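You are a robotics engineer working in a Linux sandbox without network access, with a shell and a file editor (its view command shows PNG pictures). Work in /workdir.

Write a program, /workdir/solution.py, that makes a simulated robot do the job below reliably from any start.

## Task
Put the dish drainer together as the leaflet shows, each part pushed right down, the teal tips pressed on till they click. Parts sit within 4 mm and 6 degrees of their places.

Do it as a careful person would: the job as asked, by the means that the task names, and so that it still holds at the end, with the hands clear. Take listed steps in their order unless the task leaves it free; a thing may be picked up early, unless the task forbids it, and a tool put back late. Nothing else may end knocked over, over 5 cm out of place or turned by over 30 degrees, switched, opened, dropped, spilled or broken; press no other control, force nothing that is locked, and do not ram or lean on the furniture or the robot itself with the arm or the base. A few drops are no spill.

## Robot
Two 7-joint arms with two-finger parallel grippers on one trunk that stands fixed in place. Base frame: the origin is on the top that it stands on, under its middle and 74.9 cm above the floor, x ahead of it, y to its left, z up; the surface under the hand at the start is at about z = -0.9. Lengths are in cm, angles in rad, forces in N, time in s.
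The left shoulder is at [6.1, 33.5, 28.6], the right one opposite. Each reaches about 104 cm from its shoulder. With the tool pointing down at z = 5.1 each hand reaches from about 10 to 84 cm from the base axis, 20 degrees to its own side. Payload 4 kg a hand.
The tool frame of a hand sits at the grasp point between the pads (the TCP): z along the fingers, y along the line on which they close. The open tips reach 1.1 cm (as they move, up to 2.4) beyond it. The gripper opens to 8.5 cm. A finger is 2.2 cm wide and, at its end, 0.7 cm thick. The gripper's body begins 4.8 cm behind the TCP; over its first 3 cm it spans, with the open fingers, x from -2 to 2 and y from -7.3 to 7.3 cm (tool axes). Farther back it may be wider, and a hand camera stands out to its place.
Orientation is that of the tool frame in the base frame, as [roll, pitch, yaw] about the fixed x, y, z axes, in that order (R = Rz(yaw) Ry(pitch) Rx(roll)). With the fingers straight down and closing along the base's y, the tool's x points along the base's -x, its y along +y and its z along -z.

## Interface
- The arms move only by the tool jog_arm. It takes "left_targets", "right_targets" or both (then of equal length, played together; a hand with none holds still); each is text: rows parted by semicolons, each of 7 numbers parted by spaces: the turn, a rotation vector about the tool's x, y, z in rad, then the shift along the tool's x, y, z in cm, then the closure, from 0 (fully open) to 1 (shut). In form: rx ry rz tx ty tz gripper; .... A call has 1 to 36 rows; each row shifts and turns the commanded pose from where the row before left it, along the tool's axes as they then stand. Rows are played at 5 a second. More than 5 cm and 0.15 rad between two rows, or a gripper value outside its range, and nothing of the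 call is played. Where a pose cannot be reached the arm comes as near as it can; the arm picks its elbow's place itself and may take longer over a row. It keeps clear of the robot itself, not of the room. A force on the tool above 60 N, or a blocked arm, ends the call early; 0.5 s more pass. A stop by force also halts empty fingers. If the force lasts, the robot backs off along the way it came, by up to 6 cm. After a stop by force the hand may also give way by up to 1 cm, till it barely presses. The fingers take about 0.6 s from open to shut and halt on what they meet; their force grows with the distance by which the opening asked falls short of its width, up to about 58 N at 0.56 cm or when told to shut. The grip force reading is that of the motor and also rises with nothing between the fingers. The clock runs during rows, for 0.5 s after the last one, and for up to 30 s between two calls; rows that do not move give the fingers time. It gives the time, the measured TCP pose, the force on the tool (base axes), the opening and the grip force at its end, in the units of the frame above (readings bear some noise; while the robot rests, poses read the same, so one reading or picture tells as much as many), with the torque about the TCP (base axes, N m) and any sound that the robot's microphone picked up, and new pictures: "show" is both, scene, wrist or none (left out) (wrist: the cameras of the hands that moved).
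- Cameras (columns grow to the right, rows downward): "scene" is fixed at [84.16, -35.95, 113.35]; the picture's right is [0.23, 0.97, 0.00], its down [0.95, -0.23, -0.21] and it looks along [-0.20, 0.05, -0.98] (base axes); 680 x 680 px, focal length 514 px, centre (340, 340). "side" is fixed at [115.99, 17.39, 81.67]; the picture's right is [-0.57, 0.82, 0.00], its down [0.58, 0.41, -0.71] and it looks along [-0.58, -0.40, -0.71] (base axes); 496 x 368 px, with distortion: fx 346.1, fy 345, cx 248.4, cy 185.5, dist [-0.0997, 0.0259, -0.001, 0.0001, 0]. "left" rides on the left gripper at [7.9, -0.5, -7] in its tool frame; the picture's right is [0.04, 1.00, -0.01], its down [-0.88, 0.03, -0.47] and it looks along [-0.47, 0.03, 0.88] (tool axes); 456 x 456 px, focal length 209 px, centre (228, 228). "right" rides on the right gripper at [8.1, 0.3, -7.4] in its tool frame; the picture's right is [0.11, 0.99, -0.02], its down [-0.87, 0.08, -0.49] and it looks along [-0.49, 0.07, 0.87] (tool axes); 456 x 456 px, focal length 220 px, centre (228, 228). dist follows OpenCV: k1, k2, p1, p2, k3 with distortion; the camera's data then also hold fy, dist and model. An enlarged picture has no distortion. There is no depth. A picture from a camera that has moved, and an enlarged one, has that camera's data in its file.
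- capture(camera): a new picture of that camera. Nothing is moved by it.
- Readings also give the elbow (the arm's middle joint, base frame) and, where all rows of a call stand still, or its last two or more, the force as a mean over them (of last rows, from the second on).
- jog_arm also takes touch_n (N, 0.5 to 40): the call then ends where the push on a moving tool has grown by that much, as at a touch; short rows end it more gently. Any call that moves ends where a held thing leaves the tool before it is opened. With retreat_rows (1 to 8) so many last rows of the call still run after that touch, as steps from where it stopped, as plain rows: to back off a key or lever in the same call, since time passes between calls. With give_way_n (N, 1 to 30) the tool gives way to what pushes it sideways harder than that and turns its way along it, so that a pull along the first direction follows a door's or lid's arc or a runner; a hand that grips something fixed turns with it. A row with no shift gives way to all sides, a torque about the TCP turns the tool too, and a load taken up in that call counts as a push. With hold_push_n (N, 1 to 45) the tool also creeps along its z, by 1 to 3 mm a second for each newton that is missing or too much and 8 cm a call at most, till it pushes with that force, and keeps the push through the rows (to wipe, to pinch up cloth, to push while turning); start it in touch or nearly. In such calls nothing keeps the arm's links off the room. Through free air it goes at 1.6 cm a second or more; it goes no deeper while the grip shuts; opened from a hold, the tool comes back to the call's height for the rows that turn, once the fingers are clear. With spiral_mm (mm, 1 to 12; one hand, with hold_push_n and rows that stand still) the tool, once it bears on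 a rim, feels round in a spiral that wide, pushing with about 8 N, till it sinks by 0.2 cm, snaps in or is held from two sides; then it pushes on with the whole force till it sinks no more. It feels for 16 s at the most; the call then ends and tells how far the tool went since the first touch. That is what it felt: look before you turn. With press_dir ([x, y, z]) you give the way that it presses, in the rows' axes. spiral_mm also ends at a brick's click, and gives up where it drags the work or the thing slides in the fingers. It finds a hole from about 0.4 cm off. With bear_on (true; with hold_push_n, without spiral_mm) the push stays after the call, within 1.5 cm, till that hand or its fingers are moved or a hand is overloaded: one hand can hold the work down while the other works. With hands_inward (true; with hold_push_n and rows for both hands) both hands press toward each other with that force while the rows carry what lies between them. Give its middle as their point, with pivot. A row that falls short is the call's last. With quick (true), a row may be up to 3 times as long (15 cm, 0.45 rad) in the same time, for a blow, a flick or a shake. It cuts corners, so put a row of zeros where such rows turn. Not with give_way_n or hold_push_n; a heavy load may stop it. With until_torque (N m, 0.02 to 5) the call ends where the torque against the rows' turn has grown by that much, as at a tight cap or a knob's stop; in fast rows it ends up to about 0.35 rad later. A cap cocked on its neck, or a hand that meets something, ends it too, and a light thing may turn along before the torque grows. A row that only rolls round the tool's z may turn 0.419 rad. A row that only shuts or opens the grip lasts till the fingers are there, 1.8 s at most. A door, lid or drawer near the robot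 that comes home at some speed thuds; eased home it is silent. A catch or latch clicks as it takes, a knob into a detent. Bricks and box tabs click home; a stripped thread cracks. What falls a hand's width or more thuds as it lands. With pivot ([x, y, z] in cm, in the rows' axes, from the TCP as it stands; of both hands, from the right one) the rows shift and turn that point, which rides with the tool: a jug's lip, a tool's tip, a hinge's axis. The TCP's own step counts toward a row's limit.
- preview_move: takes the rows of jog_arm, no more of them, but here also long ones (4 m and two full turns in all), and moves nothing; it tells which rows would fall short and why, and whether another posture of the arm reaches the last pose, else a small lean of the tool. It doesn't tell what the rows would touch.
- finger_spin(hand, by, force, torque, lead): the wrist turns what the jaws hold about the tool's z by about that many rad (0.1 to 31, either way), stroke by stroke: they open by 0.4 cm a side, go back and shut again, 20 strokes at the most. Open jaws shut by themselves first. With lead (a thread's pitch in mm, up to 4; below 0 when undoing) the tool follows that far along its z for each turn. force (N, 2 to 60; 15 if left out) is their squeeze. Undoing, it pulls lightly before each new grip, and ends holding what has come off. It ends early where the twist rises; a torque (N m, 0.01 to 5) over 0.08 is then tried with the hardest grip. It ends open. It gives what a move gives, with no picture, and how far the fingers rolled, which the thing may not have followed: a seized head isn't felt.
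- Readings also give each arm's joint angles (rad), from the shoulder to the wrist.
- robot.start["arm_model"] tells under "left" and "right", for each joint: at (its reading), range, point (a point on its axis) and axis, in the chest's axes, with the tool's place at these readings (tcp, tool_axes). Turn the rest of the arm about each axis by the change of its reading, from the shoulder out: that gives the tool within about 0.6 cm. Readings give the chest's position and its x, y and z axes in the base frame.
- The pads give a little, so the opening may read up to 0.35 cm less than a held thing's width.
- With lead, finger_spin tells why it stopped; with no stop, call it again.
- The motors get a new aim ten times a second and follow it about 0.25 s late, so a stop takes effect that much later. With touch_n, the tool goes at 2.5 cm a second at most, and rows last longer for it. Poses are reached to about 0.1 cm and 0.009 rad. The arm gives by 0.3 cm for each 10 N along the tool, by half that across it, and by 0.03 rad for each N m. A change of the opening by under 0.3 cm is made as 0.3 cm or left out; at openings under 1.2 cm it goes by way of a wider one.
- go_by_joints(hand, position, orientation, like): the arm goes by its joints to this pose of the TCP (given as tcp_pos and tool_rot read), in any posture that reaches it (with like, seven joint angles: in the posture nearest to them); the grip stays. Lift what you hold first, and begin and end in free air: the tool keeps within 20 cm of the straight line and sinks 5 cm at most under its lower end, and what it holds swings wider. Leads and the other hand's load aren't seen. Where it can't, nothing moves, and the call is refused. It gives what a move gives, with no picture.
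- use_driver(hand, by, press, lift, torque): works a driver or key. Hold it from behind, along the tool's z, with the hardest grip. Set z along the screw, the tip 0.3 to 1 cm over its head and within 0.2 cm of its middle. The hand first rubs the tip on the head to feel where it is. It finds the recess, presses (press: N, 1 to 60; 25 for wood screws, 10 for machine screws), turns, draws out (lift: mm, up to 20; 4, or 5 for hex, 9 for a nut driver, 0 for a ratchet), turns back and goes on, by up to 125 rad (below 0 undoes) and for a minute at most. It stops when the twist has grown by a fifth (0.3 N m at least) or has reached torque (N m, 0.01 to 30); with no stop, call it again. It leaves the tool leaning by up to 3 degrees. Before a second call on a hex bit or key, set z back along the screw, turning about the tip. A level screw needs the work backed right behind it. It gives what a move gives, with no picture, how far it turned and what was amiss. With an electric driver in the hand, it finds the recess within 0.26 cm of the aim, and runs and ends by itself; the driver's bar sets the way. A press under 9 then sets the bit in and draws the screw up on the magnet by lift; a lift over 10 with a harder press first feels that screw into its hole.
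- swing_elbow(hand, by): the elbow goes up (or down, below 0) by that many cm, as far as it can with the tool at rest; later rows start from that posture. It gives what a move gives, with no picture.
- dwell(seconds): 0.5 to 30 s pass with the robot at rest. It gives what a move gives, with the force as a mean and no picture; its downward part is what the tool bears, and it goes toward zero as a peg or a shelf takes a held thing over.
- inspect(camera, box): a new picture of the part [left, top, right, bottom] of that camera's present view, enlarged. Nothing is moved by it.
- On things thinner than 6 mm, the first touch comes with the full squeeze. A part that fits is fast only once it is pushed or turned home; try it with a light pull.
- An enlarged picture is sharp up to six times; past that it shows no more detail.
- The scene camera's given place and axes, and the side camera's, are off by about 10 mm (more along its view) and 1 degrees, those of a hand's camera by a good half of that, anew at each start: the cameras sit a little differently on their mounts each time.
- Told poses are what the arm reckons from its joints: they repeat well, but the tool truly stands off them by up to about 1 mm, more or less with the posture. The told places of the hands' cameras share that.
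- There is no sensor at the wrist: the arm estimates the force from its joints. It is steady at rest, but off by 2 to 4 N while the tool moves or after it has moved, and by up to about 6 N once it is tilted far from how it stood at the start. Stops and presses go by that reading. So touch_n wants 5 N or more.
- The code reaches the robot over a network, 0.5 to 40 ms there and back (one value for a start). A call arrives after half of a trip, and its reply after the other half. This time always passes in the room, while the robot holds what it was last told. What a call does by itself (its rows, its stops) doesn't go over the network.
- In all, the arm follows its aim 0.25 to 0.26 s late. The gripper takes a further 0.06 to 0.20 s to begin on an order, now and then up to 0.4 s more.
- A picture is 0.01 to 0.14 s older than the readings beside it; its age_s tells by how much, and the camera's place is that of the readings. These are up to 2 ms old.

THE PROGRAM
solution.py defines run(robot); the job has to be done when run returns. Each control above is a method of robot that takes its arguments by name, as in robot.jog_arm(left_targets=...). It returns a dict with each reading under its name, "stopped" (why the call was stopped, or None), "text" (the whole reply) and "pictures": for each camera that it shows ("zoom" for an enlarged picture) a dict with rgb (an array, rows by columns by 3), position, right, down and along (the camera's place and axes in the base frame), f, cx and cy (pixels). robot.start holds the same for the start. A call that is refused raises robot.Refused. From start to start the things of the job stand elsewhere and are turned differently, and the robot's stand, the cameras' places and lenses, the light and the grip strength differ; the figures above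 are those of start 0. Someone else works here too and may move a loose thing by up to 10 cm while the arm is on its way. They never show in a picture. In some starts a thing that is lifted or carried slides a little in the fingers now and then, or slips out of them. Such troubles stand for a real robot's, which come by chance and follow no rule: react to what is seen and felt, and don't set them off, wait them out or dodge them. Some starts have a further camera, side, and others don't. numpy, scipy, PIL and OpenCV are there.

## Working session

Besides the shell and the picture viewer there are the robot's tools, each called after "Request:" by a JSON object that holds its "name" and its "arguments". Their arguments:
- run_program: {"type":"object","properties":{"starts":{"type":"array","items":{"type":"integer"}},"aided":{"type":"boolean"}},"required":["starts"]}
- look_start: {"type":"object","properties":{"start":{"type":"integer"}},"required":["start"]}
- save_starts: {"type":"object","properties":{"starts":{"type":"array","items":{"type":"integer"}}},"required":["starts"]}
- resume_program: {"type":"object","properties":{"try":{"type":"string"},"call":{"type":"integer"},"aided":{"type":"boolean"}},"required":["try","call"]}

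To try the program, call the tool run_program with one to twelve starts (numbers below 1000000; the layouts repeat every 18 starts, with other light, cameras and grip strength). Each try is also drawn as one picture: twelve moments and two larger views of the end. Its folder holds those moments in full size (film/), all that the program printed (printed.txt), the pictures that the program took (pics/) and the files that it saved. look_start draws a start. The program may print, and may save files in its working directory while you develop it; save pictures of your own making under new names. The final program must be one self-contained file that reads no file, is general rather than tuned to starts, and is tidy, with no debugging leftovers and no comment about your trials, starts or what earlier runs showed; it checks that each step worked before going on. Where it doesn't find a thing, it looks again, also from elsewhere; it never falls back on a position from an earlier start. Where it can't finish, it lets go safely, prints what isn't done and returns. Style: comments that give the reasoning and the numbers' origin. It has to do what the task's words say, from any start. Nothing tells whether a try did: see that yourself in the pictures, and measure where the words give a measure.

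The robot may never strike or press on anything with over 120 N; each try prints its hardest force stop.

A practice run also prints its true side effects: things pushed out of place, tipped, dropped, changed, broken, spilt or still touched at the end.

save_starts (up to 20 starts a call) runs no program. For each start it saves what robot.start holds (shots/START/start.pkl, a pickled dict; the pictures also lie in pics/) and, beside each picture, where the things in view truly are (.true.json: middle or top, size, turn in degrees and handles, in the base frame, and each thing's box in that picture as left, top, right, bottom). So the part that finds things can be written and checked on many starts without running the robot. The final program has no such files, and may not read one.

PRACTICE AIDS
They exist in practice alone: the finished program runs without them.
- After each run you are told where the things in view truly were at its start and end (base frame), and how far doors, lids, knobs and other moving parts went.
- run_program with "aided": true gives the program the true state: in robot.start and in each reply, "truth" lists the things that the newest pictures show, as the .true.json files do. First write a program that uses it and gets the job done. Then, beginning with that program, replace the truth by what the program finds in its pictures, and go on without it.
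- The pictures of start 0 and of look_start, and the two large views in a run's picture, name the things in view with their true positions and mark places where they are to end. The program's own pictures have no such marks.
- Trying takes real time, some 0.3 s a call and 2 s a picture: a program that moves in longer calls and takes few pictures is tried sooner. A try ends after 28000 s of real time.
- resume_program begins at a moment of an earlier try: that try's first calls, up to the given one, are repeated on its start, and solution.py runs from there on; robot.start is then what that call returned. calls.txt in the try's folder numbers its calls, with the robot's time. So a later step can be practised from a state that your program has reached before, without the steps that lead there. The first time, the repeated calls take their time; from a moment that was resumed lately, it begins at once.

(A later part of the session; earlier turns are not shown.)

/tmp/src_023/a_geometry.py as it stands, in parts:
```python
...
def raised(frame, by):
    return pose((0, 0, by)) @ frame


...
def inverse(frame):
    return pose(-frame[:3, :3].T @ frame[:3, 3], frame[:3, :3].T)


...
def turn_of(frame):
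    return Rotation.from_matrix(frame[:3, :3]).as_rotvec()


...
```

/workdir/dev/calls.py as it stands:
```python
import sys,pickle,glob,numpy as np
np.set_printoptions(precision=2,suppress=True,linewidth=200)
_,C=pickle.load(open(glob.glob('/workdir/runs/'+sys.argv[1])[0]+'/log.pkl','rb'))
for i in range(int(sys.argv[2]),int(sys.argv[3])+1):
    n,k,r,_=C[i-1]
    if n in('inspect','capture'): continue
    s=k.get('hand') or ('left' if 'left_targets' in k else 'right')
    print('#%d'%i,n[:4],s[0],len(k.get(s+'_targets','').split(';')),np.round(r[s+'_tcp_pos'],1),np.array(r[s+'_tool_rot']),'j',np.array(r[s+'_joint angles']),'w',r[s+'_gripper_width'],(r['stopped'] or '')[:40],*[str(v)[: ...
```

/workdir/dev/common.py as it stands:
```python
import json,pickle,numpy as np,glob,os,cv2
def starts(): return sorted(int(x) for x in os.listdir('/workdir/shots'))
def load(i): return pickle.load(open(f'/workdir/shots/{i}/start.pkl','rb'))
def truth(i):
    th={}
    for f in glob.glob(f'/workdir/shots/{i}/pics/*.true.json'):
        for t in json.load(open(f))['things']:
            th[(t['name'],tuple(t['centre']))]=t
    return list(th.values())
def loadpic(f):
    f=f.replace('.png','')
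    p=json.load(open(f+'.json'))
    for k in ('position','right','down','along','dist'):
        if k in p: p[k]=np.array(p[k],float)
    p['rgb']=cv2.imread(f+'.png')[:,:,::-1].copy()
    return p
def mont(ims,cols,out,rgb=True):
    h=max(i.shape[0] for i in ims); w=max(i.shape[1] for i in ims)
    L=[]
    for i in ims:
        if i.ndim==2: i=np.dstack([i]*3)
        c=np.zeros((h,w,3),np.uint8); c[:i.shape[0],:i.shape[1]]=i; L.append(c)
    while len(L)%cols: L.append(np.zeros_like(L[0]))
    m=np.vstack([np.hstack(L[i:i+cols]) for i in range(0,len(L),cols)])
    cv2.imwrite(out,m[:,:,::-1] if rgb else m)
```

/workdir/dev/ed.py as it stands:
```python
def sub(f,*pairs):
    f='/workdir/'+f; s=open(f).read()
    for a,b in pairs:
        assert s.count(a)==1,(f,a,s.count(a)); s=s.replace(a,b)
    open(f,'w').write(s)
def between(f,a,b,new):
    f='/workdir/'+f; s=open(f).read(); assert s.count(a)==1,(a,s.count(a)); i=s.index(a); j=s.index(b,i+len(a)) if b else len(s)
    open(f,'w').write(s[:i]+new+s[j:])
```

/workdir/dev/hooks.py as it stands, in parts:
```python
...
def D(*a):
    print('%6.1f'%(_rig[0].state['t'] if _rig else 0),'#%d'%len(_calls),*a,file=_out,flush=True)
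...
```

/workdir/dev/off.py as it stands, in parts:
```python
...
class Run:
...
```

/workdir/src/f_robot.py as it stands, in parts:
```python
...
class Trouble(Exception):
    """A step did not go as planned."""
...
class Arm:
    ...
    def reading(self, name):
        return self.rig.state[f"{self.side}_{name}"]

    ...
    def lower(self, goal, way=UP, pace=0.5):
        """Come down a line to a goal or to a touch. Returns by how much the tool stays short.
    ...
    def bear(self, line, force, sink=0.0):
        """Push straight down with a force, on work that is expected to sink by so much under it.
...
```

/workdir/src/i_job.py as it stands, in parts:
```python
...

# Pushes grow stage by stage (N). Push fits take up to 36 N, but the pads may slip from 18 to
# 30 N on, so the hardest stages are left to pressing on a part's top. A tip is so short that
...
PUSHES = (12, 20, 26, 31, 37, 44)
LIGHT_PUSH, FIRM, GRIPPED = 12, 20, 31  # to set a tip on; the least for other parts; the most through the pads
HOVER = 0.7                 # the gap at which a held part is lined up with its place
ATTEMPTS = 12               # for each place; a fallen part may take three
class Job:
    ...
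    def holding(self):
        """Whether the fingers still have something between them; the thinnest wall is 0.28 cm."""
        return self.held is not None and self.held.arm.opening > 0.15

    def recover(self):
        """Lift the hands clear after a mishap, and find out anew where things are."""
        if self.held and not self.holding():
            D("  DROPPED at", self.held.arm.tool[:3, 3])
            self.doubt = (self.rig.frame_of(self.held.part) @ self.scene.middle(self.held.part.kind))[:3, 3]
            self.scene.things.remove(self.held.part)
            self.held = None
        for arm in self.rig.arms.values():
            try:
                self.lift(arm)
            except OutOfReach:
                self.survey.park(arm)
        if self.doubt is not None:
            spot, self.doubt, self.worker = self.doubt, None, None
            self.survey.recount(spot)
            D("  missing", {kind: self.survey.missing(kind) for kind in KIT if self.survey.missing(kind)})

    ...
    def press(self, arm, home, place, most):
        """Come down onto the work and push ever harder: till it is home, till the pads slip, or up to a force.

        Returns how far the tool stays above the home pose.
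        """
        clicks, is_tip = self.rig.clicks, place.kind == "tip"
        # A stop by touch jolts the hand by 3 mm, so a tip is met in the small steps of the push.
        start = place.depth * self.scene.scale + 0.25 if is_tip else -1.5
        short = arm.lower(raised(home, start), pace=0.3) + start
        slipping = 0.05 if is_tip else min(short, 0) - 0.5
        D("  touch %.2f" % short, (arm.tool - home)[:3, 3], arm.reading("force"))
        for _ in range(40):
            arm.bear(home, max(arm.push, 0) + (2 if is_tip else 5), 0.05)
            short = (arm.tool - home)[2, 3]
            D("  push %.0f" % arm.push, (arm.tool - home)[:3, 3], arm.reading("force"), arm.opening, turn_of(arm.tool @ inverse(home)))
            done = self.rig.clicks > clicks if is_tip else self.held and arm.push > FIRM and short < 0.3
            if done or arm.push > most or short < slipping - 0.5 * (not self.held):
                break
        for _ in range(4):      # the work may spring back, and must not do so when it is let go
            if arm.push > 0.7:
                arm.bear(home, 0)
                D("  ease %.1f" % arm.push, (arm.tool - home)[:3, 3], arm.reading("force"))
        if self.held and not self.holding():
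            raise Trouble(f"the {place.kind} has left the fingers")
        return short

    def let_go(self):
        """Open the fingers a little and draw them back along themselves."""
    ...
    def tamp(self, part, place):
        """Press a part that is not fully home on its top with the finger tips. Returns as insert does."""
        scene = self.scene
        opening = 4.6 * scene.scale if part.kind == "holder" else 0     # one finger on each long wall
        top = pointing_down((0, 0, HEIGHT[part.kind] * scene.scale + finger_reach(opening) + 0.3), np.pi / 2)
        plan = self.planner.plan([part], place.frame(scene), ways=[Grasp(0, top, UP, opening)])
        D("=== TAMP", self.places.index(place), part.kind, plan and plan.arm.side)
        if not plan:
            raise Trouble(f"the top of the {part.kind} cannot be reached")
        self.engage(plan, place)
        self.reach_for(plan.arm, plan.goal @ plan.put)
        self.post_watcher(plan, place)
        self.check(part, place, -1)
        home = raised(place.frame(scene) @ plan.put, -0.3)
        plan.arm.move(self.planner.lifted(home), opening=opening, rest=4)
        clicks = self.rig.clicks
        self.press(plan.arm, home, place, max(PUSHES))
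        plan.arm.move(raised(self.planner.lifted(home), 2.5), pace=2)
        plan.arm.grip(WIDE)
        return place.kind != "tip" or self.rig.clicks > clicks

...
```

```bash
cd /workdir && cat src/d_scene.py; cat src/0_about.py
```

```text
# --------------------------------------------------------------------------
# What is believed about the table, and how pictures correct it.
# --------------------------------------------------------------------------

FROM_GUESS = [0.6, 0.5, 0.4, 0.3, 0.2, 0.1]     # edge search ranges, round by round
FROM_NEAR = [0.3, 0.2, 0.12, 0.08]


def leeway(across, up, tilt, yaw, pivot=None):
    """How far a pose may be off: six deviations, in the axes of a pivot given relative to the thing."""
    return np.array([across, across, up, tilt, tilt, yaw]), np.eye(4) if pivot is None else pivot


def evidence(share, count):
    """How much a fit speaks for a pose: edges found count for it, edges missed against it."""
    return count * (share - 0.5)


class Scene:
    """The things found so far, the kit's scale and the cameras' calibration."""

    def __init__(self):
        self.things, self.places = [], leaflet()
        self.scale = 1.0
        self.clutter = {}   # for each side, balls in what has been seen on the table besides the kit
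        self.mounts = {camera: np.eye(4) for camera in ("left", "right")}
        self.brackets = {}  # each hand camera's told pose in its tool frame

    def all(self, *kinds):
        return [thing for thing in self.things if thing.kind in kinds]

    @property
    def base(self):
        return self.all("base")[0]

    @property
    def table(self):
        return self.base.frame[2, 3]

    def loose(self, *kinds):
        return [part for part in self.all(*kinds or KIT) if not part.place and not part.hand]

    def besides(self, thing):
        return [other for other in self.things if other is not thing and not other.hand]

    def middle(self, kind):
        """A part's middle, as a pose in its own frame."""
        return pose((0, 0, HEIGHT[kind] * self.scale / 2))

    def centre(self, part):
        return (part.frame @ self.middle(part.kind))[:3, 3]

    def floor(self, points):
        """The height of the table, or of a tray's or the base's floor, under each point."""
        heights = np.full(len(points), self.table)
        for flat in self.all(*FLAT_KINDS):
            half = self.shape(flat).half[0]
            heights[(abs(apply(inverse(flat.frame), points)[:, :2]) < half[:2]).all(1)] += 2 * half[2]
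        return heights

    def above_floor(self, thing):
        balls = self.balls([thing], 0.4)
        return (balls[:, 2] - balls[:, 3] - self.floor(balls[:, :3])).min()

    def leaflet_top(self, points):
        """How high the leaflet may stand at each point.

        It is propped up between the robot and the base, 42 cm wide, and leans back by 30 degrees
        to a height of 26 cm. The bounds leave it 8 cm of play to either side.
        """
        back, aside = (self.base.frame[:2, 3] - points[:, :2]).T
        return self.table + np.minimum(np.minimum(1.75 * (back - 9), 26), 6 * (34 - abs(aside)))

    def put(self, thing, frame, staying=()):
        """Give a thing a new pose; the base takes its fitted parts along."""
        for part in self.things:
            if part.place and thing in self.all("base") and part not in staying:
                part.frame = frame @ inverse(thing.frame) @ part.frame
        thing.frame = pose(frame[:3, 3], turn_of(frame))     # or rounding errors would compound from fit to fit

    def balls(self, things, step):
        return np.concatenate([np.zeros((0, 4))] + [self.shape(thing).skin(step) for thing in things])

    def overlap(self, thing):
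        """The share of a thing that would lie within other things; but a tip may have a peg in it."""
        others = Shape.joined([self.shape(t) for t in self.besides(thing) if (thing.kind, t.kind) != ("tip", "peg")])
        balls = self.balls([thing], 1.0)
        return np.mean(others.distance(balls[:, :3]) < np.maximum(0.3 * balls[:, 3], balls[:, 3] - 0.3))

    def supported(self, thing):
        """Whether a thing rests on the table or on another; the parts drawn on the leaflet hang in the air."""
        others, balls = Shape.joined([self.shape(t) for t in self.besides(thing)]), self.balls([thing], 1.0)
        return (np.minimum(others.distance(balls[:, :3]), balls[:, 2] - self.table) - balls[:, 3]).min() < 0.9

    def hand(self, side, opening):
        return hand_shape(opening, self.brackets[side] @ self.mounts[side])

    @staticmethod
    def frame_in(thing, view):
        return view.tools[thing.hand] @ thing.frame if thing.hand else thing.frame

    def shape(self, thing, frame=None):
        scale = 1.0 if thing.kind == "pads" else self.scale
        return SHAPES[thing.kind].at(thing.frame if frame is None else frame, scale)

    def edges(self, thing, view):
        shapes = [self.shape(t, self.frame_in(t, view)) for t in [thing] + [t for t in self.things if t is not thing]]
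        step = max(5 * view.pixel_at(shapes[0].centre), 0.15)
        return Edges(shapes[0], shapes[1:] + [view.robot] * (thing.kind != "pads"), view.eye, step, view)

    def fit(self, free, views, reaches, sway=0.0, mount=None, scale=False, hunt=()):
        """Move things until their edges lie on those in the views (robust least squares).

        free maps each thing to its leeway, or to None if it only serves as a reference.
        reaches are the distances, round by round, out to which edges are sought.
        sway lets each camera station but the first shift by about that much: the arms'
        own reckoning is off by a millimetre. mount is (camera, deviations), to calibrate it.
        The things in hunt are first tried all over their leeway.
        Returns for each thing the share of its edges that were found, and their number.
        """
        deviations = {thing: spec[0] for thing, spec in free.items() if spec}
        if sway:
            deviations.update({view.station: np.repeat([sway, sway / 100], 3) for view in views
                               if mount or view.station != views[0].station})
        if mount:
            deviations["mount"] = mount[1]
        if scale:
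            deviations["scale"] = np.full(6, 0.03)
        column = {key: slice(6 * i, 6 * i + 6) for i, key in enumerate(deviations)}
        prior = np.concatenate([[], *deviations.values()]) ** -2.0
        total = np.zeros(len(prior))
        # A camera's corrections count from its told pose, a thing's from where it was believed to be.
        so_far = {view.station: view.shift for view in views} | ({"mount": self.mounts[mount[0]]} if mount else {})
        for key in so_far.keys() & column.keys():
            total[column[key]] = np.r_[so_far[key][:3, 3], turn_of(so_far[key])]

        def advance(key, step):
            """Apply a step to one of the unknowns: the scale, a mount, a thing or a station."""
            total[column[key]] += step
            move = pose(*step.reshape(2, 3))
            if key == "scale":
                self.scale *= 1 + step[0]
            elif key == "mount":
                self.mounts[mount[0]] = self.mounts[mount[0]] @ move
            elif key in free:
                self.put(key, key.frame @ about(free[key][1], move), free)
            for view in views:
                if view.station == key:
                    view.shift = view.shift @ move

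        for thing in hunt:
            advance(thing, self.best_step(thing, free[thing], views))
        for reach in reaches:
            matrix, vector = np.diag(prior), -prior * total
            for view, (thing, spec) in itertools.product(views, free.items()):
                edges = self.edges(thing, view)
                if len(edges) < 6:
                    continue
                miss, clear = edges.measure(reach)
                # Neighbouring points err alike, so a picture counts as 40 points at most.
                weight = (clear / (1 + (miss / (0.3 * reach + 0.5 * view.pixel_at(edges.place))) ** 2)
                          / (0.01 + 0.1 * reach) ** 2 / max(1, len(edges) / 40))
                slope = np.zeros((len(edges), len(prior)))
                frame = self.frame_in(thing, view)
                if spec:
                    slope[:, column[thing]] = edges.slope(frame @ spec[1])
                if view.station in column:
                    slope[:, column[view.station]] = -edges.slope(view.frame)
                if mount and view.camera == mount[0]:
                    slope[:, column["mount"]] = -edges.slope(view.frame)
                if scale and spec:
                    slope[:, column["scale"].start] = ((edges.place - frame[:3, 3]) * edges.out).sum(1)
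                matrix += slope.T @ (slope * weight[:, None])
                vector += slope.T @ (miss * weight)
            steps = np.linalg.solve(matrix, vector)
            for key, part in column.items():
                advance(key, steps[part])
        return {thing: self.match(thing, views) for thing in free}

    def best_step(self, thing, spec, views, reach=2.0, cell=0.04):
        """The shift and turn within a leeway that puts most of a thing's edges on clear ones.

        Glints and shadows add false edges, on which a plain fit can catch. So many steps are
        drawn at random, and the best of them are scattered afresh ever more narrowly.
        """
        grid = np.arange(-reach, reach, cell)
        slopes, clears = [np.zeros((1, 6))], [np.zeros((1, len(grid)))]
        for view in views:
            edges = self.edges(thing, view)
            if len(edges):
                offsets, contrast = edges.scan(reach + 0.1)
                contrast = np.maximum(contrast[:, np.searchsorted(offsets, grid - (offsets[1] - offsets[0]) / 2)], 0)
                slopes.append(edges.slope(self.frame_in(thing, view) @ spec[1]))
                clears.append(contrast ** 2 / (contrast ** 2 + edges.faint ** 2))
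        every = 1 + sum(map(len, slopes)) // 400
        slope, clear = np.concatenate(slopes)[::every], np.concatenate(clears)[::every]
        random, steps = np.random.default_rng(0), np.zeros((50, 6))
        for scatter, blur in ((1, 0.15), (0.35, 0.1), (0.15, 0.06)):
            steps = np.r_[steps, steps.repeat(40, 0) + random.normal(0, scatter, (2000, 6)) * spec[0]]
            table = ndimage.gaussian_filter1d(ndimage.maximum_filter1d(clear, 3), blur / cell)
            cells = np.clip(np.round((steps @ slope.T + reach) / cell).astype(int), 0, len(grid) - 1)
            score = table[np.arange(len(slope)), cells].mean(1) - 0.005 * ((steps / spec[0]) ** 2).sum(1)
            steps = steps[np.argsort(-score)[:50]]
        return steps[0]

    def locate(self, thing, spec, views):
        """Hunt for one thing and fit it. Returns the share of its edges found, and their number."""
        return self.fit({thing: spec}, views, FROM_NEAR, hunt=[thing])[thing]

    def match(self, thing, views):
        """The share of a thing's edges that the views show within a millimetre, and their number."""
        found = [np.zeros(0)]
        for view in views:
            edges = self.edges(thing, view)
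            if len(edges):
                miss, clear = edges.measure(0.2)
                shown = (clear > 0.4) & (abs(miss) < max(0.1, 0.8 * view.pixel_at(edges.place)))
                found.append(shown[~edges.rim] if thing.hand else shown)    # rims fade in the hand's shadow
        found = np.concatenate(found)
        return found.sum() / max(len(found), 1), len(found)
"""Put the dish drainer together as its leaflet shows: onto the base go three low hoops, three
tall hoops, the cutlery holder with its divider, four pegs, and a tip on each peg.

The sockets leave the parts less than a millimetre of play, and the cameras' told poses are off
by several. So the program rests on one measuring tool, a model of the kit fitted to the edges
in enlarged pictures from the hand cameras:

  Survey    finds the base, calibrates both cameras on it, and finds the parts, upright or fallen.
  Planner   chooses the part, the arm and the grasp that suit both where a part is and where it goes.
  Job       has one arm work while the other watches. A held part and its place are measured in the
            same pictures; the part is pushed home, and counts only once it is seen to be there.

Whatever does not go as planned raises Trouble. The hands then lift clear, the table is searched
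anew, and the work goes on from what is found.
"""
```

```bash
cd /workdir && ls runs/025_start40 runs/025_start40/film | head -30; grep -rn "force stop\|hardest" runs/025_start40/*.txt runs/025_start40/*.json 2>/dev/null | cut -c1-300 | head; cd dev; python3 calls.py 025_start40 123 129 | cut -c1-400; sed -n 67,70p ../runs/025_start40/dev.txt | cut -c1-500
```

```text
runs/025_start40:
calls.txt
dev.txt
film
film.png
log.pkl
pics
printed.txt
solution.py

runs/025_start40/film:
00_0s.png
01_68s.png
02_131s.png
03_187s.png
04_262s.png
05_360s.png
06_548s.png
07_752s.png
08_928s.png
09_1090s.png
10_1346s.png
11_1507s.png
#123 jog_ l 1 [67.2 -3.8 13.3] [-3.14 -0.22  0.18] j [ 0.57  1.03 -0.11  0.77  0.27  1.21 -0.88] w 1.75 
#124 jog_ l 1 [67.2 -3.8 13.3] [ 3.14 -0.22  0.18] j [ 0.57  1.03 -0.11  0.78  0.27  1.2  -0.88] w 1.75 
#125 jog_ l 1 [67.2 -3.8 13.3] [ 3.14 -0.22  0.18] j [ 0.57  1.03 -0.11  0.78  0.27  1.2  -0.88] w 1.75 
#126 jog_ l 1 [67.2 -3.9 12.8] [ 3.14 -0.22  0.18] j [ 0.57  1.03 -0.11  0.78  0.27  1.19 -0.89] w 1.75 stopped in row 1 (left hand): the force  snap
#127 jog_ l 4 [67.1 -3.9 15.3] [ 3.14 -0.22  0.18] j [ 0.57  1.01 -0.11  0.74  0.26  1.25 -0.87] w 1.75 
#128 jog_ l 1 [67.2 -3.8 16.1] [ 3.14 -0.22  0.18] j [ 0.57  1.   -0.11  0.73  0.26  1.26 -0.87] w 1.75 
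#129 jog_ l 6 [67.1 -3.8 16.1] [-3.13 -0.16  0.18] j [ 0.56  1.06 -0.12  0.6   0.23  1.38 -0.83] w 1.75 
 851.5 #126    > jog_arm {} stopped in row 1 (left hand): the force on the tool passed its limit at 60 N (the readings {'heard': 'snap'}
 851.5 #126 TROUBLE the left arm stopped in row 1 (left hand): the force on the tool passed its limit at 60 N (the readings are from after the stop); the commanded pose is now the measured one
 855.4 #133   sight 2 1.75 peg 0.75/169 base 0.83/559 tip 1.00/29 [ 0.05  0.02 -0.14] [-0.001 -0.003 -0.   ]
 857.8 #136   sight 2 1.75 peg 0.87/164 base 0.81/404 tip 1.00/31 [ 0.01 -0.02  0.04] [-0.001 -0.006  0.   ]
```

```bash
cd /workdir && cat src/b_models.py | sed -n 1,175p
```

```text
# --------------------------------------------------------------------------
# The kit and the hand. The measures were taken from enlarged pictures and are
# given for a base 30 cm long; the whole kit shares one scale, found at run time.
# Each thing's origin is in the middle of its foot, with z up.
# --------------------------------------------------------------------------

FLOOR = 1.4                                         # the base's inner floor, which all parts stand on
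HOOP_XS = [-12.8 + 2.8 * i for i in range(6)]       # its six pairs of hoop sockets
HOOP_Y, HOOP_SPAN, WIRE = 3.0, 4.0, 0.4             # their middle line, half span and the wire's radius
PEG_XS, PEG_Y = [-12.0 + 5.5 * i for i in range(4)], -6.6
SEAT_X, SEAT_Y = 10.0, 3.0                          # the frame that takes the holder
HOLDER_FLOOR, PEG_SHOULDER, TRAY_FLOOR = 0.4, 8.5, 0.5
HEIGHT = {"low hoop": 6.9, "tall hoop": 10.4, "holder": 8.5, "divider": 10.55, "peg": 9.35, "tip": 1.8}

KIT = {"holder": 1, "tall hoop": 3, "low hoop": 3, "divider": 1, "peg": 4, "tip": 4}    # most telling first
TRAYS = ("hoop tray", "peg tray")
FLAT_KINDS = ("base", *TRAYS)
TEAL_KINDS = ("holder", "low hoop", "tip")
ROUND_KINDS = ("peg", "tip")


def _socket(x, y, foot, top, bore, outer, look):
    """A sleeve; its dark bore begins under a chamfer 1.2 mm deep."""
    return [rod((x, y, foot), (x, y, top), outer, look), rod((x, y, foot), (x, y, top - 0.12), bore, HOLE)]


def _walls(x, y, half_x, half_y, thick, foot, top, look):
    return [wall for s in (-1, 1) for wall in (
        box((x - half_x, y + s * half_y, foot), (x + half_x, y + s * (half_y - thick), top), look),
        box((x + s * half_x, y - half_y + thick, foot), (x + s * (half_x - thick), y + half_y - thick, top), look))]


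def _base():
    """A slab with a rim, the holder's frame, and the sockets for hoops and pegs."""
    solids = [box((-15, -10, 0), (15, 10, FLOOR), LIGHT)]
    solids += _walls(0, 0, 14.97, 9.97, 0.4, FLOOR, 1.87, LIGHT)
    solids += _walls(SEAT_X, SEAT_Y, 3.15, 4.85, 0.28, FLOOR, 2.56, LIGHT)
    for x, side in itertools.product(HOOP_XS, (-1, 1)):
        solids += _socket(x, HOOP_Y + side * HOOP_SPAN, FLOOR, 3.0, 0.42, 0.8, LIGHT)
    for x in PEG_XS:
        solids += _socket(x, PEG_Y, FLOOR, 3.2, 0.62, 1.0, LIGHT)
    return solids


def _tray():
    return [box((-10.4, -11.2, 0), (10.4, 11.2, TRAY_FLOOR), WOOD), *_walls(0, 0, 10.6, 11.37, 0.47, 0, 1.42, WOOD)]


def _hoop_tray():
    return _tray() + [solid for x in (-6.22, 0, 6.22) for y in (-9.32, -1.32, 1.32, 9.32)
                      for solid in _socket(x, y, TRAY_FLOOR, 2.2, 0.4, 0.8, WOOD)]


def _peg_tray():
    stand = _walls(5.53, -7.0, 3.05, 0.67, 0.42, TRAY_FLOOR, 2.35, WOOD)
    return _tray() + stand + [solid for y in (-7.5, -2.5, 2.5, 7.5)
                              for solid in _socket(-7.03, y, TRAY_FLOOR, 2.15, 0.62, 1.02, WOOD)]


def _hoop(height, look):
    """A wire arch in the x-z plane, its bends made of four straight pieces each."""
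    bend, angle = 1.6, np.linspace(0, np.pi / 2, 5)
    corner = np.c_[HOOP_SPAN - bend + bend * np.cos(angle), 0 * angle, height - WIRE - bend + bend * np.sin(angle)]
    line = np.r_[[[HOOP_SPAN, 0, 0]], corner, corner[::-1] * [-1, 1, 1], [[-HOOP_SPAN, 0, 0]]]
    return [rod(start, end, WIRE, look) for start, end in zip(line, line[1:])]


def _holder():
    """An open box, with a pair of ribs in each long wall to guide the divider."""
    ribs = [box((s * 2.52, t * 0.26, HOLDER_FLOOR), (s * 2.12, t * 0.53, 7.83), TEAL)
            for s in (-1, 1) for t in (-1, 1)]
    return (_walls(0, 0, 2.8, 4.5, 0.28, 0, HEIGHT["holder"], TEAL) + ribs
            + [box((-2.52, -4.22, 0), (2.52, 4.22, HOLDER_FLOOR), TEAL)])


SHAPES = {kind: Shape.of(solids) for kind, solids in {
    "base": _base(),
    "hoop tray": _hoop_tray(),
    "peg tray": _peg_tray(),
    "low hoop": _hoop(HEIGHT["low hoop"], TEAL),
    "tall hoop": _hoop(HEIGHT["tall hoop"], BLACK),
    "holder": _holder(),
    "divider": [box((-2.45, -0.2, 0), (2.45, 0.2, 8.2), BLACK),
                box((-1.37, -0.2, 8.2), (1.37, 0.2, HEIGHT["divider"]), BLACK)],
    "peg": [rod((0, 0, 0), (0, 0, PEG_SHOULDER), 0.6, BLACK),
            rod((0, 0, PEG_SHOULDER), (0, 0, HEIGHT["peg"]), 0.39, BLACK)],
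    "tip": [rod((0, 0, 0), (0, 0, 1.4), 0.85, TEAL), rod((0, 0, 0.85), (0, 0, 0.05), 0.45, HOLE),
            rod((0, 0, 1.4), (0, 0, HEIGHT["tip"]), 0.5, TEAL)],
    # The wide open finger tips in the tool frame: black rubber on a grey plate.
    "pads": [box((-1.1, s * inner, -2.64), (1.1, s * outer, 1.11), look)
             for s in (-1, 1) for inner, outer, look in ((4.265, 4.465, BLACK), (4.465, 5.0, LIGHT))],
}.items()}


def finger_reach(opening):
    """How far the finger tips stand beyond the TCP: they swing on links 5.75 cm long."""
    return np.sqrt(5.75 ** 2 - (opening / 2 - 0.57) ** 2) - 3.3


def hand_shape(opening, camera):
    """Gripper, cameras and wrist in the tool frame; camera is the hand camera's pose in it."""
    pad, tip = opening / 2, finger_reach(opening)
    swing = np.arcsin(3.7 / 5.75) - np.arcsin((pad - 0.57) / 5.75)
    knuckle = np.array([0, pad + 0.75, tip - 4.45])
    outer = knuckle + [0, 1.8, -0.65]
    crank = apply(pose((0, 3.06, -8.35), (swing, 0, 0)), [0, 3.15, -0.41])
    solids = []
    for s in (np.array([1, 1, 1]), np.array([1, -1, 1])):
        solids += [box(s * [-1.1, pad, tip - 3.75], s * [1.1, pad + 0.8, tip], ROUGH),
                   box(s * [-0.8, pad + 0.5, tip - 4.4], s * [0.8, pad + 1.45, tip - 0.6], ROUGH),
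                   rod(s * [0, 1.32, -7.75], s * (knuckle + [0, 0, 0.5]), 0.65, ROUGH, 1.95),
                   rod(s * knuckle, s * (outer + [0, 0.5, -0.2]), 0.65, ROUGH, 1.5),
                   rod(s * outer, s * (crank + 0.12 * (crank - outer)), 0.65, ROUGH, 1.6)]
    housing = apply(camera, [[0, 0, -0.2], [0, 0, -3.2]])
    return Shape.of(solids + [
        box((-1.6, -2.8, -8.5), (1.6, 2.8, -4.8), ROUGH),           # palm
        rod((0, 0, -8.3), (0, 0, -31), 3.9, ROUGH),                 # body and wrist
        rod(*housing, 1.6, ROUGH, 1.6),
        rod(housing[1], (3, 0, -11), 0.8, ROUGH),                   # the camera's bracket
        box((3, -4.8, -15.8), (8.2, 4.8, -12), ROUGH),              # sensor head above it
        box((-5.7, -2.5, -10.5), (-3, 2.5, -6.4), ROUGH)])          # box on the far side


class Thing:
    """A part of the kit, the base or a tray, where it is believed to be."""

    def __init__(self, kind, frame):
        self.kind, self.frame = kind, frame
        self.hand = None    # while a hand holds it, frame is relative to that hand's tool
        self.place = None   # the Place it sits in, once it is fitted


class Place:
    """Where a part belongs: on the base, or on the part in another place. It goes in by depth."""

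    def __init__(self, kind, spot, yaw, depth, on=None):
        self.kind, self.spot, self.yaw, self.depth, self.on = kind, np.array(spot), yaw, depth, on
        self.part, self.tried, self.tamped = None, False, False

    def host(self, scene):
        return self.on.part if self.on else scene.base

    def frame(self, scene, like=None):
        """The part's pose when home; of the poses that look the same, the one nearest to like."""
        frame = self.host(scene).frame @ pose(self.spot * scene.scale, (0, 0, self.yaw))
        if like is None:
            return frame
        off = yaw_of(inverse(frame) @ like)
        return frame @ turned(z=off if self.kind in ROUND_KINDS else np.pi * round(off / np.pi))

    def holds(self, scene, frame, askew=0.2):
        """Whether a part at this pose is in this place or on its mouth."""
        off = inverse(self.frame(scene, frame)) @ frame
        return (length(off[:2, 3]) < 0.5 and -0.5 < off[2, 3] < self.depth * scene.scale + 0.3
                and length(turn_of(off)) < askew)


def leaflet():
    """The places in the order of the leaflet's steps 2 to 7 (step 1 is the base itself).

    The hoops are fitted from the holder's end outward, which leaves one side of each free.
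    """
    hoops = [Place("low hoop" if i >= 3 else "tall hoop", (HOOP_XS[i], HOOP_Y, FLOOR), np.pi / 2, 1.6)
             for i in (5, 4, 3, 2, 1, 0)]
    holder = Place("holder", (SEAT_X, SEAT_Y, FLOOR), 0, 1.16)
    divider = Place("divider", (0, 0, HOLDER_FLOOR), 0, 7.43, holder)
    pegs = [Place("peg", (x, PEG_Y, FLOOR), 0, 1.8) for x in PEG_XS]
    tips = [Place("tip", (0, 0, PEG_SHOULDER), 0, 0.85, peg) for peg in pegs]
    return [*hoops, holder, divider, *pegs, *tips]
```

```bash
cd /workdir/dev && cat > /tmp/q.py <<'E'
from off import *
r=Run('023_start40')
n=0
for i,c in enumerate(r.calls):
    if 'hold_push_n' in c[1] and i>560:
        print(i,{k:v for k,v in c[1].items() if 'targets' not in k}, {k:v for k,v in c[2].items() if k not in('pictures',) and not k.startswith(('left_j','right_j','chest'))})
        n+=1
        if n>1: break
E
python3 -c "exec(open('/tmp/q.py').read())" | cut -c1-1500; cat strokes.py | head -40
```

```text
568 {'hold_push_n': 12, 'press_dir': [-0.180249807996577, 0.0014245992663011043, 0.9836198336929403]} {'stopped': None, 'text': "t: 742.7\nleft_tcp_pos: [57.72, 13.48, 31.96]\nleft_tool_rot: [2.775, 0.392, 0.809]\nleft_force: [0.8, 1.2, 0.9]\nleft_torque: [-0.24, 0.07, -0.19]\nleft_gripper_width: 8.5\nleft_finger_force: 0.2\nleft_joint angles: [0.087, 0.515, 0.026, 1.267, -0.557, 1.346, -0.826]\nleft_elbow: [26.7, 31.7, 65.21]\nright_tcp_pos: [69.07, -14.6, 13.51]\nright_tool_rot: [-3.138, -0.183, -0.885]\nright_force: [3.9, 2.9, 12.2]\nright_torque: [-0.35, 0.41, -0.11]\nright_gripper_width: 1.75\nright_finger_force: 80.5\nright_joint angles: [0.272, 0.946, -0.229, 0.949, 0.382, 1.227, -1.412]\nright_elbow: [38.91, -24.4, 53.28]\nright joints allow a turn about the tool's z of: [2.094, -4.712]\nchest position: [-0.01, -0.02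, 28.59]\nchest axes: [[1.0, 0.0, 0.0003], [0.0, 1.0, -0.0001], [-0.0003, 0.0001, 1.0]]", 't': 742.7, 'left_tcp_pos': [57.72, 13.48, 31.96], 'left_tool_rot': [2.775, 0.392, 0.809], 'left_force': [0.8, 1.2, 0.9], 'left_torque': [-0.24, 0.07, -0.19], 'left_gripper_width': 8.5, 'left_finger_force': 0.2, 'left_elbow': [26.7, 31.7, 65.21], 'right_tcp_pos': [69.07, -14.6, 13.51], 'right_tool_rot': [-3.138, -0.183, -0.885], 'right_force': [3.9, 2.9, 12.2], 'right_torque': [-0.35, 0.41, -0.11], 'right_gripper_width': 1.75, 'right_finger_force': 80.5, 'right_elbow': [38.91, -24.4, 53.28], "right joints allow a turn about the tool's z of": [2.094, -4.712]}
569 {'hold_push_n': 1, 'press_dir': [-0.17396438347812945, -0.011150176091065278, 0.984688817268792]} {'stopped': None, 'text': "t: 744.2\nleft_tcp_pos: [57.73, 13.48, 31.95]\nleft_tool_rot: [2.775, 0.392, 0.809]\nleft_force: [0.6, 1.1, 0.9]\nleft_torque: [-0.23, 0.04, -0.17]\nleft_gripper_width: 8.5\nleft_finger_force: 0.0\nleft_joint angles: [0.087, 0.515, 0.026, 1.267, -0.557, 1.346, -0.826]\nleft_elbow: [26.7, 31.7, 65.21]\nright_tcp_pos: [69.05, -14.59, 13.53]\nright_tool_rot: [3.138, -0.181, -0.885]\nright_force: [1.5, 2.3, 1.9]\nright_torque: [-0.36, 0.45, 0.03]\nright_gripper_width: 1.75\nright_finger_force: 80.5\nright_joint angles: [0.274, 0.951, -0.227, 0.937, 0.38, 1.241, -1.407]\nright_elbow: [39.0, -24.3, 53.12]\nright joints allow a turn about the tool's z of: [2.094, -4.712]\nchest position: [0.0, -0.02, 28.59]\nchest axes: [[1.0, 0.0, 0.0], [0.0, 1.0, 0.0], [0.0, 0.0, 1.0]]", 't': 744.2, 'left_tcp_pos': [57.73, 13.48, 31.95], 'left_tool_rot': [2.775, 0.392, 0.809], 'left_force': [0.6, 1.1, 0.9], 'left_torque': [-0.23, 0.04, -0.17], 'left_gripper_width': 8.5, 'left_finger_force': 0.0, 'left_elbow': [26.7, 31.7, 65.21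], 'right_tcp_pos': [69.05, -14.59, 13.53], 'right_tool_rot': [3.138, -0.181, -0.885], 'right_force': [1.5, 2.3, 1.9], 'right_torque': [-0.36, 0.45, 0.03], 'right_gripper_width': 1.75, 'right_finger_force': 80.5, 'right_elbow': [39.0, -24.3, 53.12], "right joints allow a turn about the tool's z of": [2.094, -4.712]}
# strokes on tips: model force/read force:height(0.1mm)(lateral)
import sys,glob,re,math,os
for d in sorted(sum((glob.glob('/workdir/runs/'+a) for a in sys.argv[1:]),[])):
    cur=None;out=[]
    for l in open(d+'/dev.txt'):
        w=l.split()
        if '=== PLAN' in l or '=== TAMP' in l:
            cur=None
            if re.search(os.environ.get('K','tip'),l): m=re.search(r'lean \S+ (\S+)',l); cur=[d.split('start')[1],w[4],('T' if 'TAMP' in l else '')+('l' if ' left' in l else 'r')+(m[1][1:] if m else '')]; out.append(cur); pushed=0
        elif cur is not None:
            m=re.search(r' (push|ease|touch) (\S+) \[([^\]]*)\] \[([^\]]*)\]',l)
            if m:
                v=[float(x) for x in m[3].split()]; f=eval(m[4]); pushed=1
                if m[1]=='touch': v0=v
                cur.append(('e' if m[1]=='ease' else '')+('%.0f/'%float(m[2]) if m[1]!='touch' and os.environ.get('F') else '')+'%.0f:%d'%(f[2] if os.environ.get('F') else float(m[2]),v[2]*100)+('(%d,%d)'%(v[0]*100,v[1]*100) if os.environ.get('L') else ''))
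            if "'snap'" in l or 'click' in l: cur.append('*')
            if 'TROUBLE' in l and pushed: cur.append('!')
            m=re.search(r'CHECK (\S+) \d+ \[([^\]]*)\] tilt (\S+) ',l)
            if m and pushed:
                v=[float(x) for x in m[2].split()]; pushed=0
                cur.append('<%d %d %d%s>'%(v[2]*100,math.hypot(*v[:2])*100,float(m[3])*100,' C'+m[1] if float(m[1])<.85 else ''))
    for c in out:
        if len(c)>3: print(' '.join(c).replace('* ','*'))
```

```bash
cd /workdir && cp -r src /tmp/src_posmode && cp /tmp/src_023/f_robot.py src/f_robot.py && cat dev/ed.py && cat > /tmp/e.py <<'E'
from ed import *
between('src/i_job.py','# Pushes grow stage by stage','HOVER = 0.7','''# Push fits take up to 36 N, but the pads slip from 18 to 30 N on, so the hardest pushes go onto a part's top.
LIGHT_PUSH, FIRM = 12, 20   # N; enough to start a tip on its peg, and the least that other parts get
GRIPPED, TAMPED = 31, 44    # N; the most through the pads, and the most from above
''')
between('src/i_job.py','''        clicks, is_tip = self.rig.clicks, place.kind == "tip"
        # A stop by touch''','''        if self.held and not self.holding():
            raise Trouble(f"the {place.kind} has left''','''        clicks, is_tip = self.rig.clicks, place.kind == "tip"
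        # A tip is so short that it cocks easily. It is spared the jolt of a stop by touch, and gets finer steps.
        start, step = (place.depth * self.scene.scale, 2.5) if is_tip else (-1.5, 7)
        short = arm.lower(raised(home, start), pace=0.3) + start
        slipped = 0.15 if is_tip and self.held else min(short, 0) - 0.5
        D("  touch %.2f" % short, (arm.tool - home)[:3, 3], arm.reading("force"))
        for _ in range(40):
            # While the work yields, the force asked must not run ahead of the one that is felt.
            arm.bear(min(np.clip(arm.reading("force")[2] + 1, 0, arm.push) + step, most))
            last, short = short, (arm.tool - home)[2, 3]
            D("  push %.0f" % arm.push, (arm.tool - home)[:3, 3], arm.reading("force"), arm.opening, turn_of(arm.tool @ inverse(home)))
            if is_tip:
                over = self.rig.clicks > clicks or arm.push > LIGHT_PUSH and short > start + 0.2
            else:
                over = self.held and arm.push > FIRM and short < 0.3
            if over or not arm.push or short < slipped or arm.push == most and short > last - 0.1:
                break
        for _ in range(2):      # the work may spring back, and must have done so before it is let go
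            if arm.push or arm.reading("force")[2] > 2.5:
                arm.bear(0)
                D("  ease %.1f" % arm.push, (arm.tool - home)[:3, 3], arm.reading("force"))
''')
sub('src/i_job.py',('max(PUSHES)','TAMPED'))
E
cd dev && python3 -c "exec(open('/tmp/e.py').read())" && sed -n 1,14p ../src/i_job.py && grep -n "def bear" -A17 ../src/f_robot.py
```

```text
def sub(f,*pairs):
    f='/workdir/'+f; s=open(f).read()
    for a,b in pairs:
        assert s.count(a)==1,(f,a,s.count(a)); s=s.replace(a,b)
    open(f,'w').write(s)
def between(f,a,b,new):
    f='/workdir/'+f; s=open(f).read(); assert s.count(a)==1,(a,s.count(a)); i=s.index(a); j=s.index(b,i+len(a)) if b else len(s)
    open(f,'w').write(s[:i]+new+s[j:])


# --------------------------------------------------------------------------
# The job.
# --------------------------------------------------------------------------

# Push fits take up to 36 N, but the pads slip from 18 to 30 N on, so the hardest pushes go onto a part's top.
LIGHT_PUSH, FIRM = 12, 20   # N; enough to start a tip on its peg, and the least that other parts get
GRIPPED, TAMPED = 31, 44    # N; the most through the pads, and the most from above
HOVER = 0.7                 # the gap at which a held part is lined up with its place
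ATTEMPTS = 12               # for each place; a fallen part may take three


class Job:
80:    def bearing(self, place):
81-        return np.arctan2(*(np.asarray(place)[1::-1] - self.shoulder[1::-1]))
82-
83-    def twist(self, tool):
84-        """The camera's yaw off straight outward; the last joint is about mid-range at 0."""
85-        return wrap(yaw_of(tool) - self.bearing(tool[:3, 3]))
86-
87-    def stretch(self, tool):
88-        return length(apply(tool, [0, 0, -WRIST_TO_TCP]) - self.shoulder)
89-
90-    def reaches(self, tool):
91-        """Whether no joint is near its end, and the upper arm rises enough to pass over a leaflet."""
92-        if abs(self.twist(tool)) > 2.6 or length((self.within_reach(tool) - tool)[:3, 3]) > 0.15:
93-            return False
94-        joints = self.upright_posture(tool)
95-        return joints[1] < 1.2 and (abs(joints[4:]) < self.limits[4:, 1] - 0.15).all()
96-
97-    def within_reach(self, tool):
--
216:    def bear(self, force):
217-        """Push straight down with a force for about a second; 0 eases off.
218-
219-        The joints give like springs, so a plain push would also shove the work sideways by a
220-        third of the force. The aim is shifted and turned by just what they will give.
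221-        """
222-        tool, slope = self.slope(self.joints)
223-        shift, turn = (slope @ (slope[2] / JOINT_STIFFNESS)).reshape(2, 3)
224-        shift = (100 * shift + AXIAL_GIVE * tool[2, 2] * tool[:3, 2]) * [1, 1, 0]
225-        # The push closes about half of its gap in each row, and the rows keep step with it.
226-        changes = (self.push - force) * np.array([0.4, 0.7, 0.9, 1, 1])
227-        poses = [pose(self.aim[:3, 3] + by * shift, (turned(*by * turn) @ self.aim)[:3, :3]) for by in changes]
228-        stopped = self.play(poses, hold_push_n=max(force, 1), press_dir=(-self.aim[2, :3]).tolist())
229-        self.push = 0 if stopped else force
230-        self.aim, self.readings_in_aim = raised(self.aim, self.tool[2, 3] - self.aim[2, 3]), 0
231-
232-    def travel(self, goal, height, **settings):
233-        """Go up to a height if below it, across with the hand upright, and down to the goal."""
```

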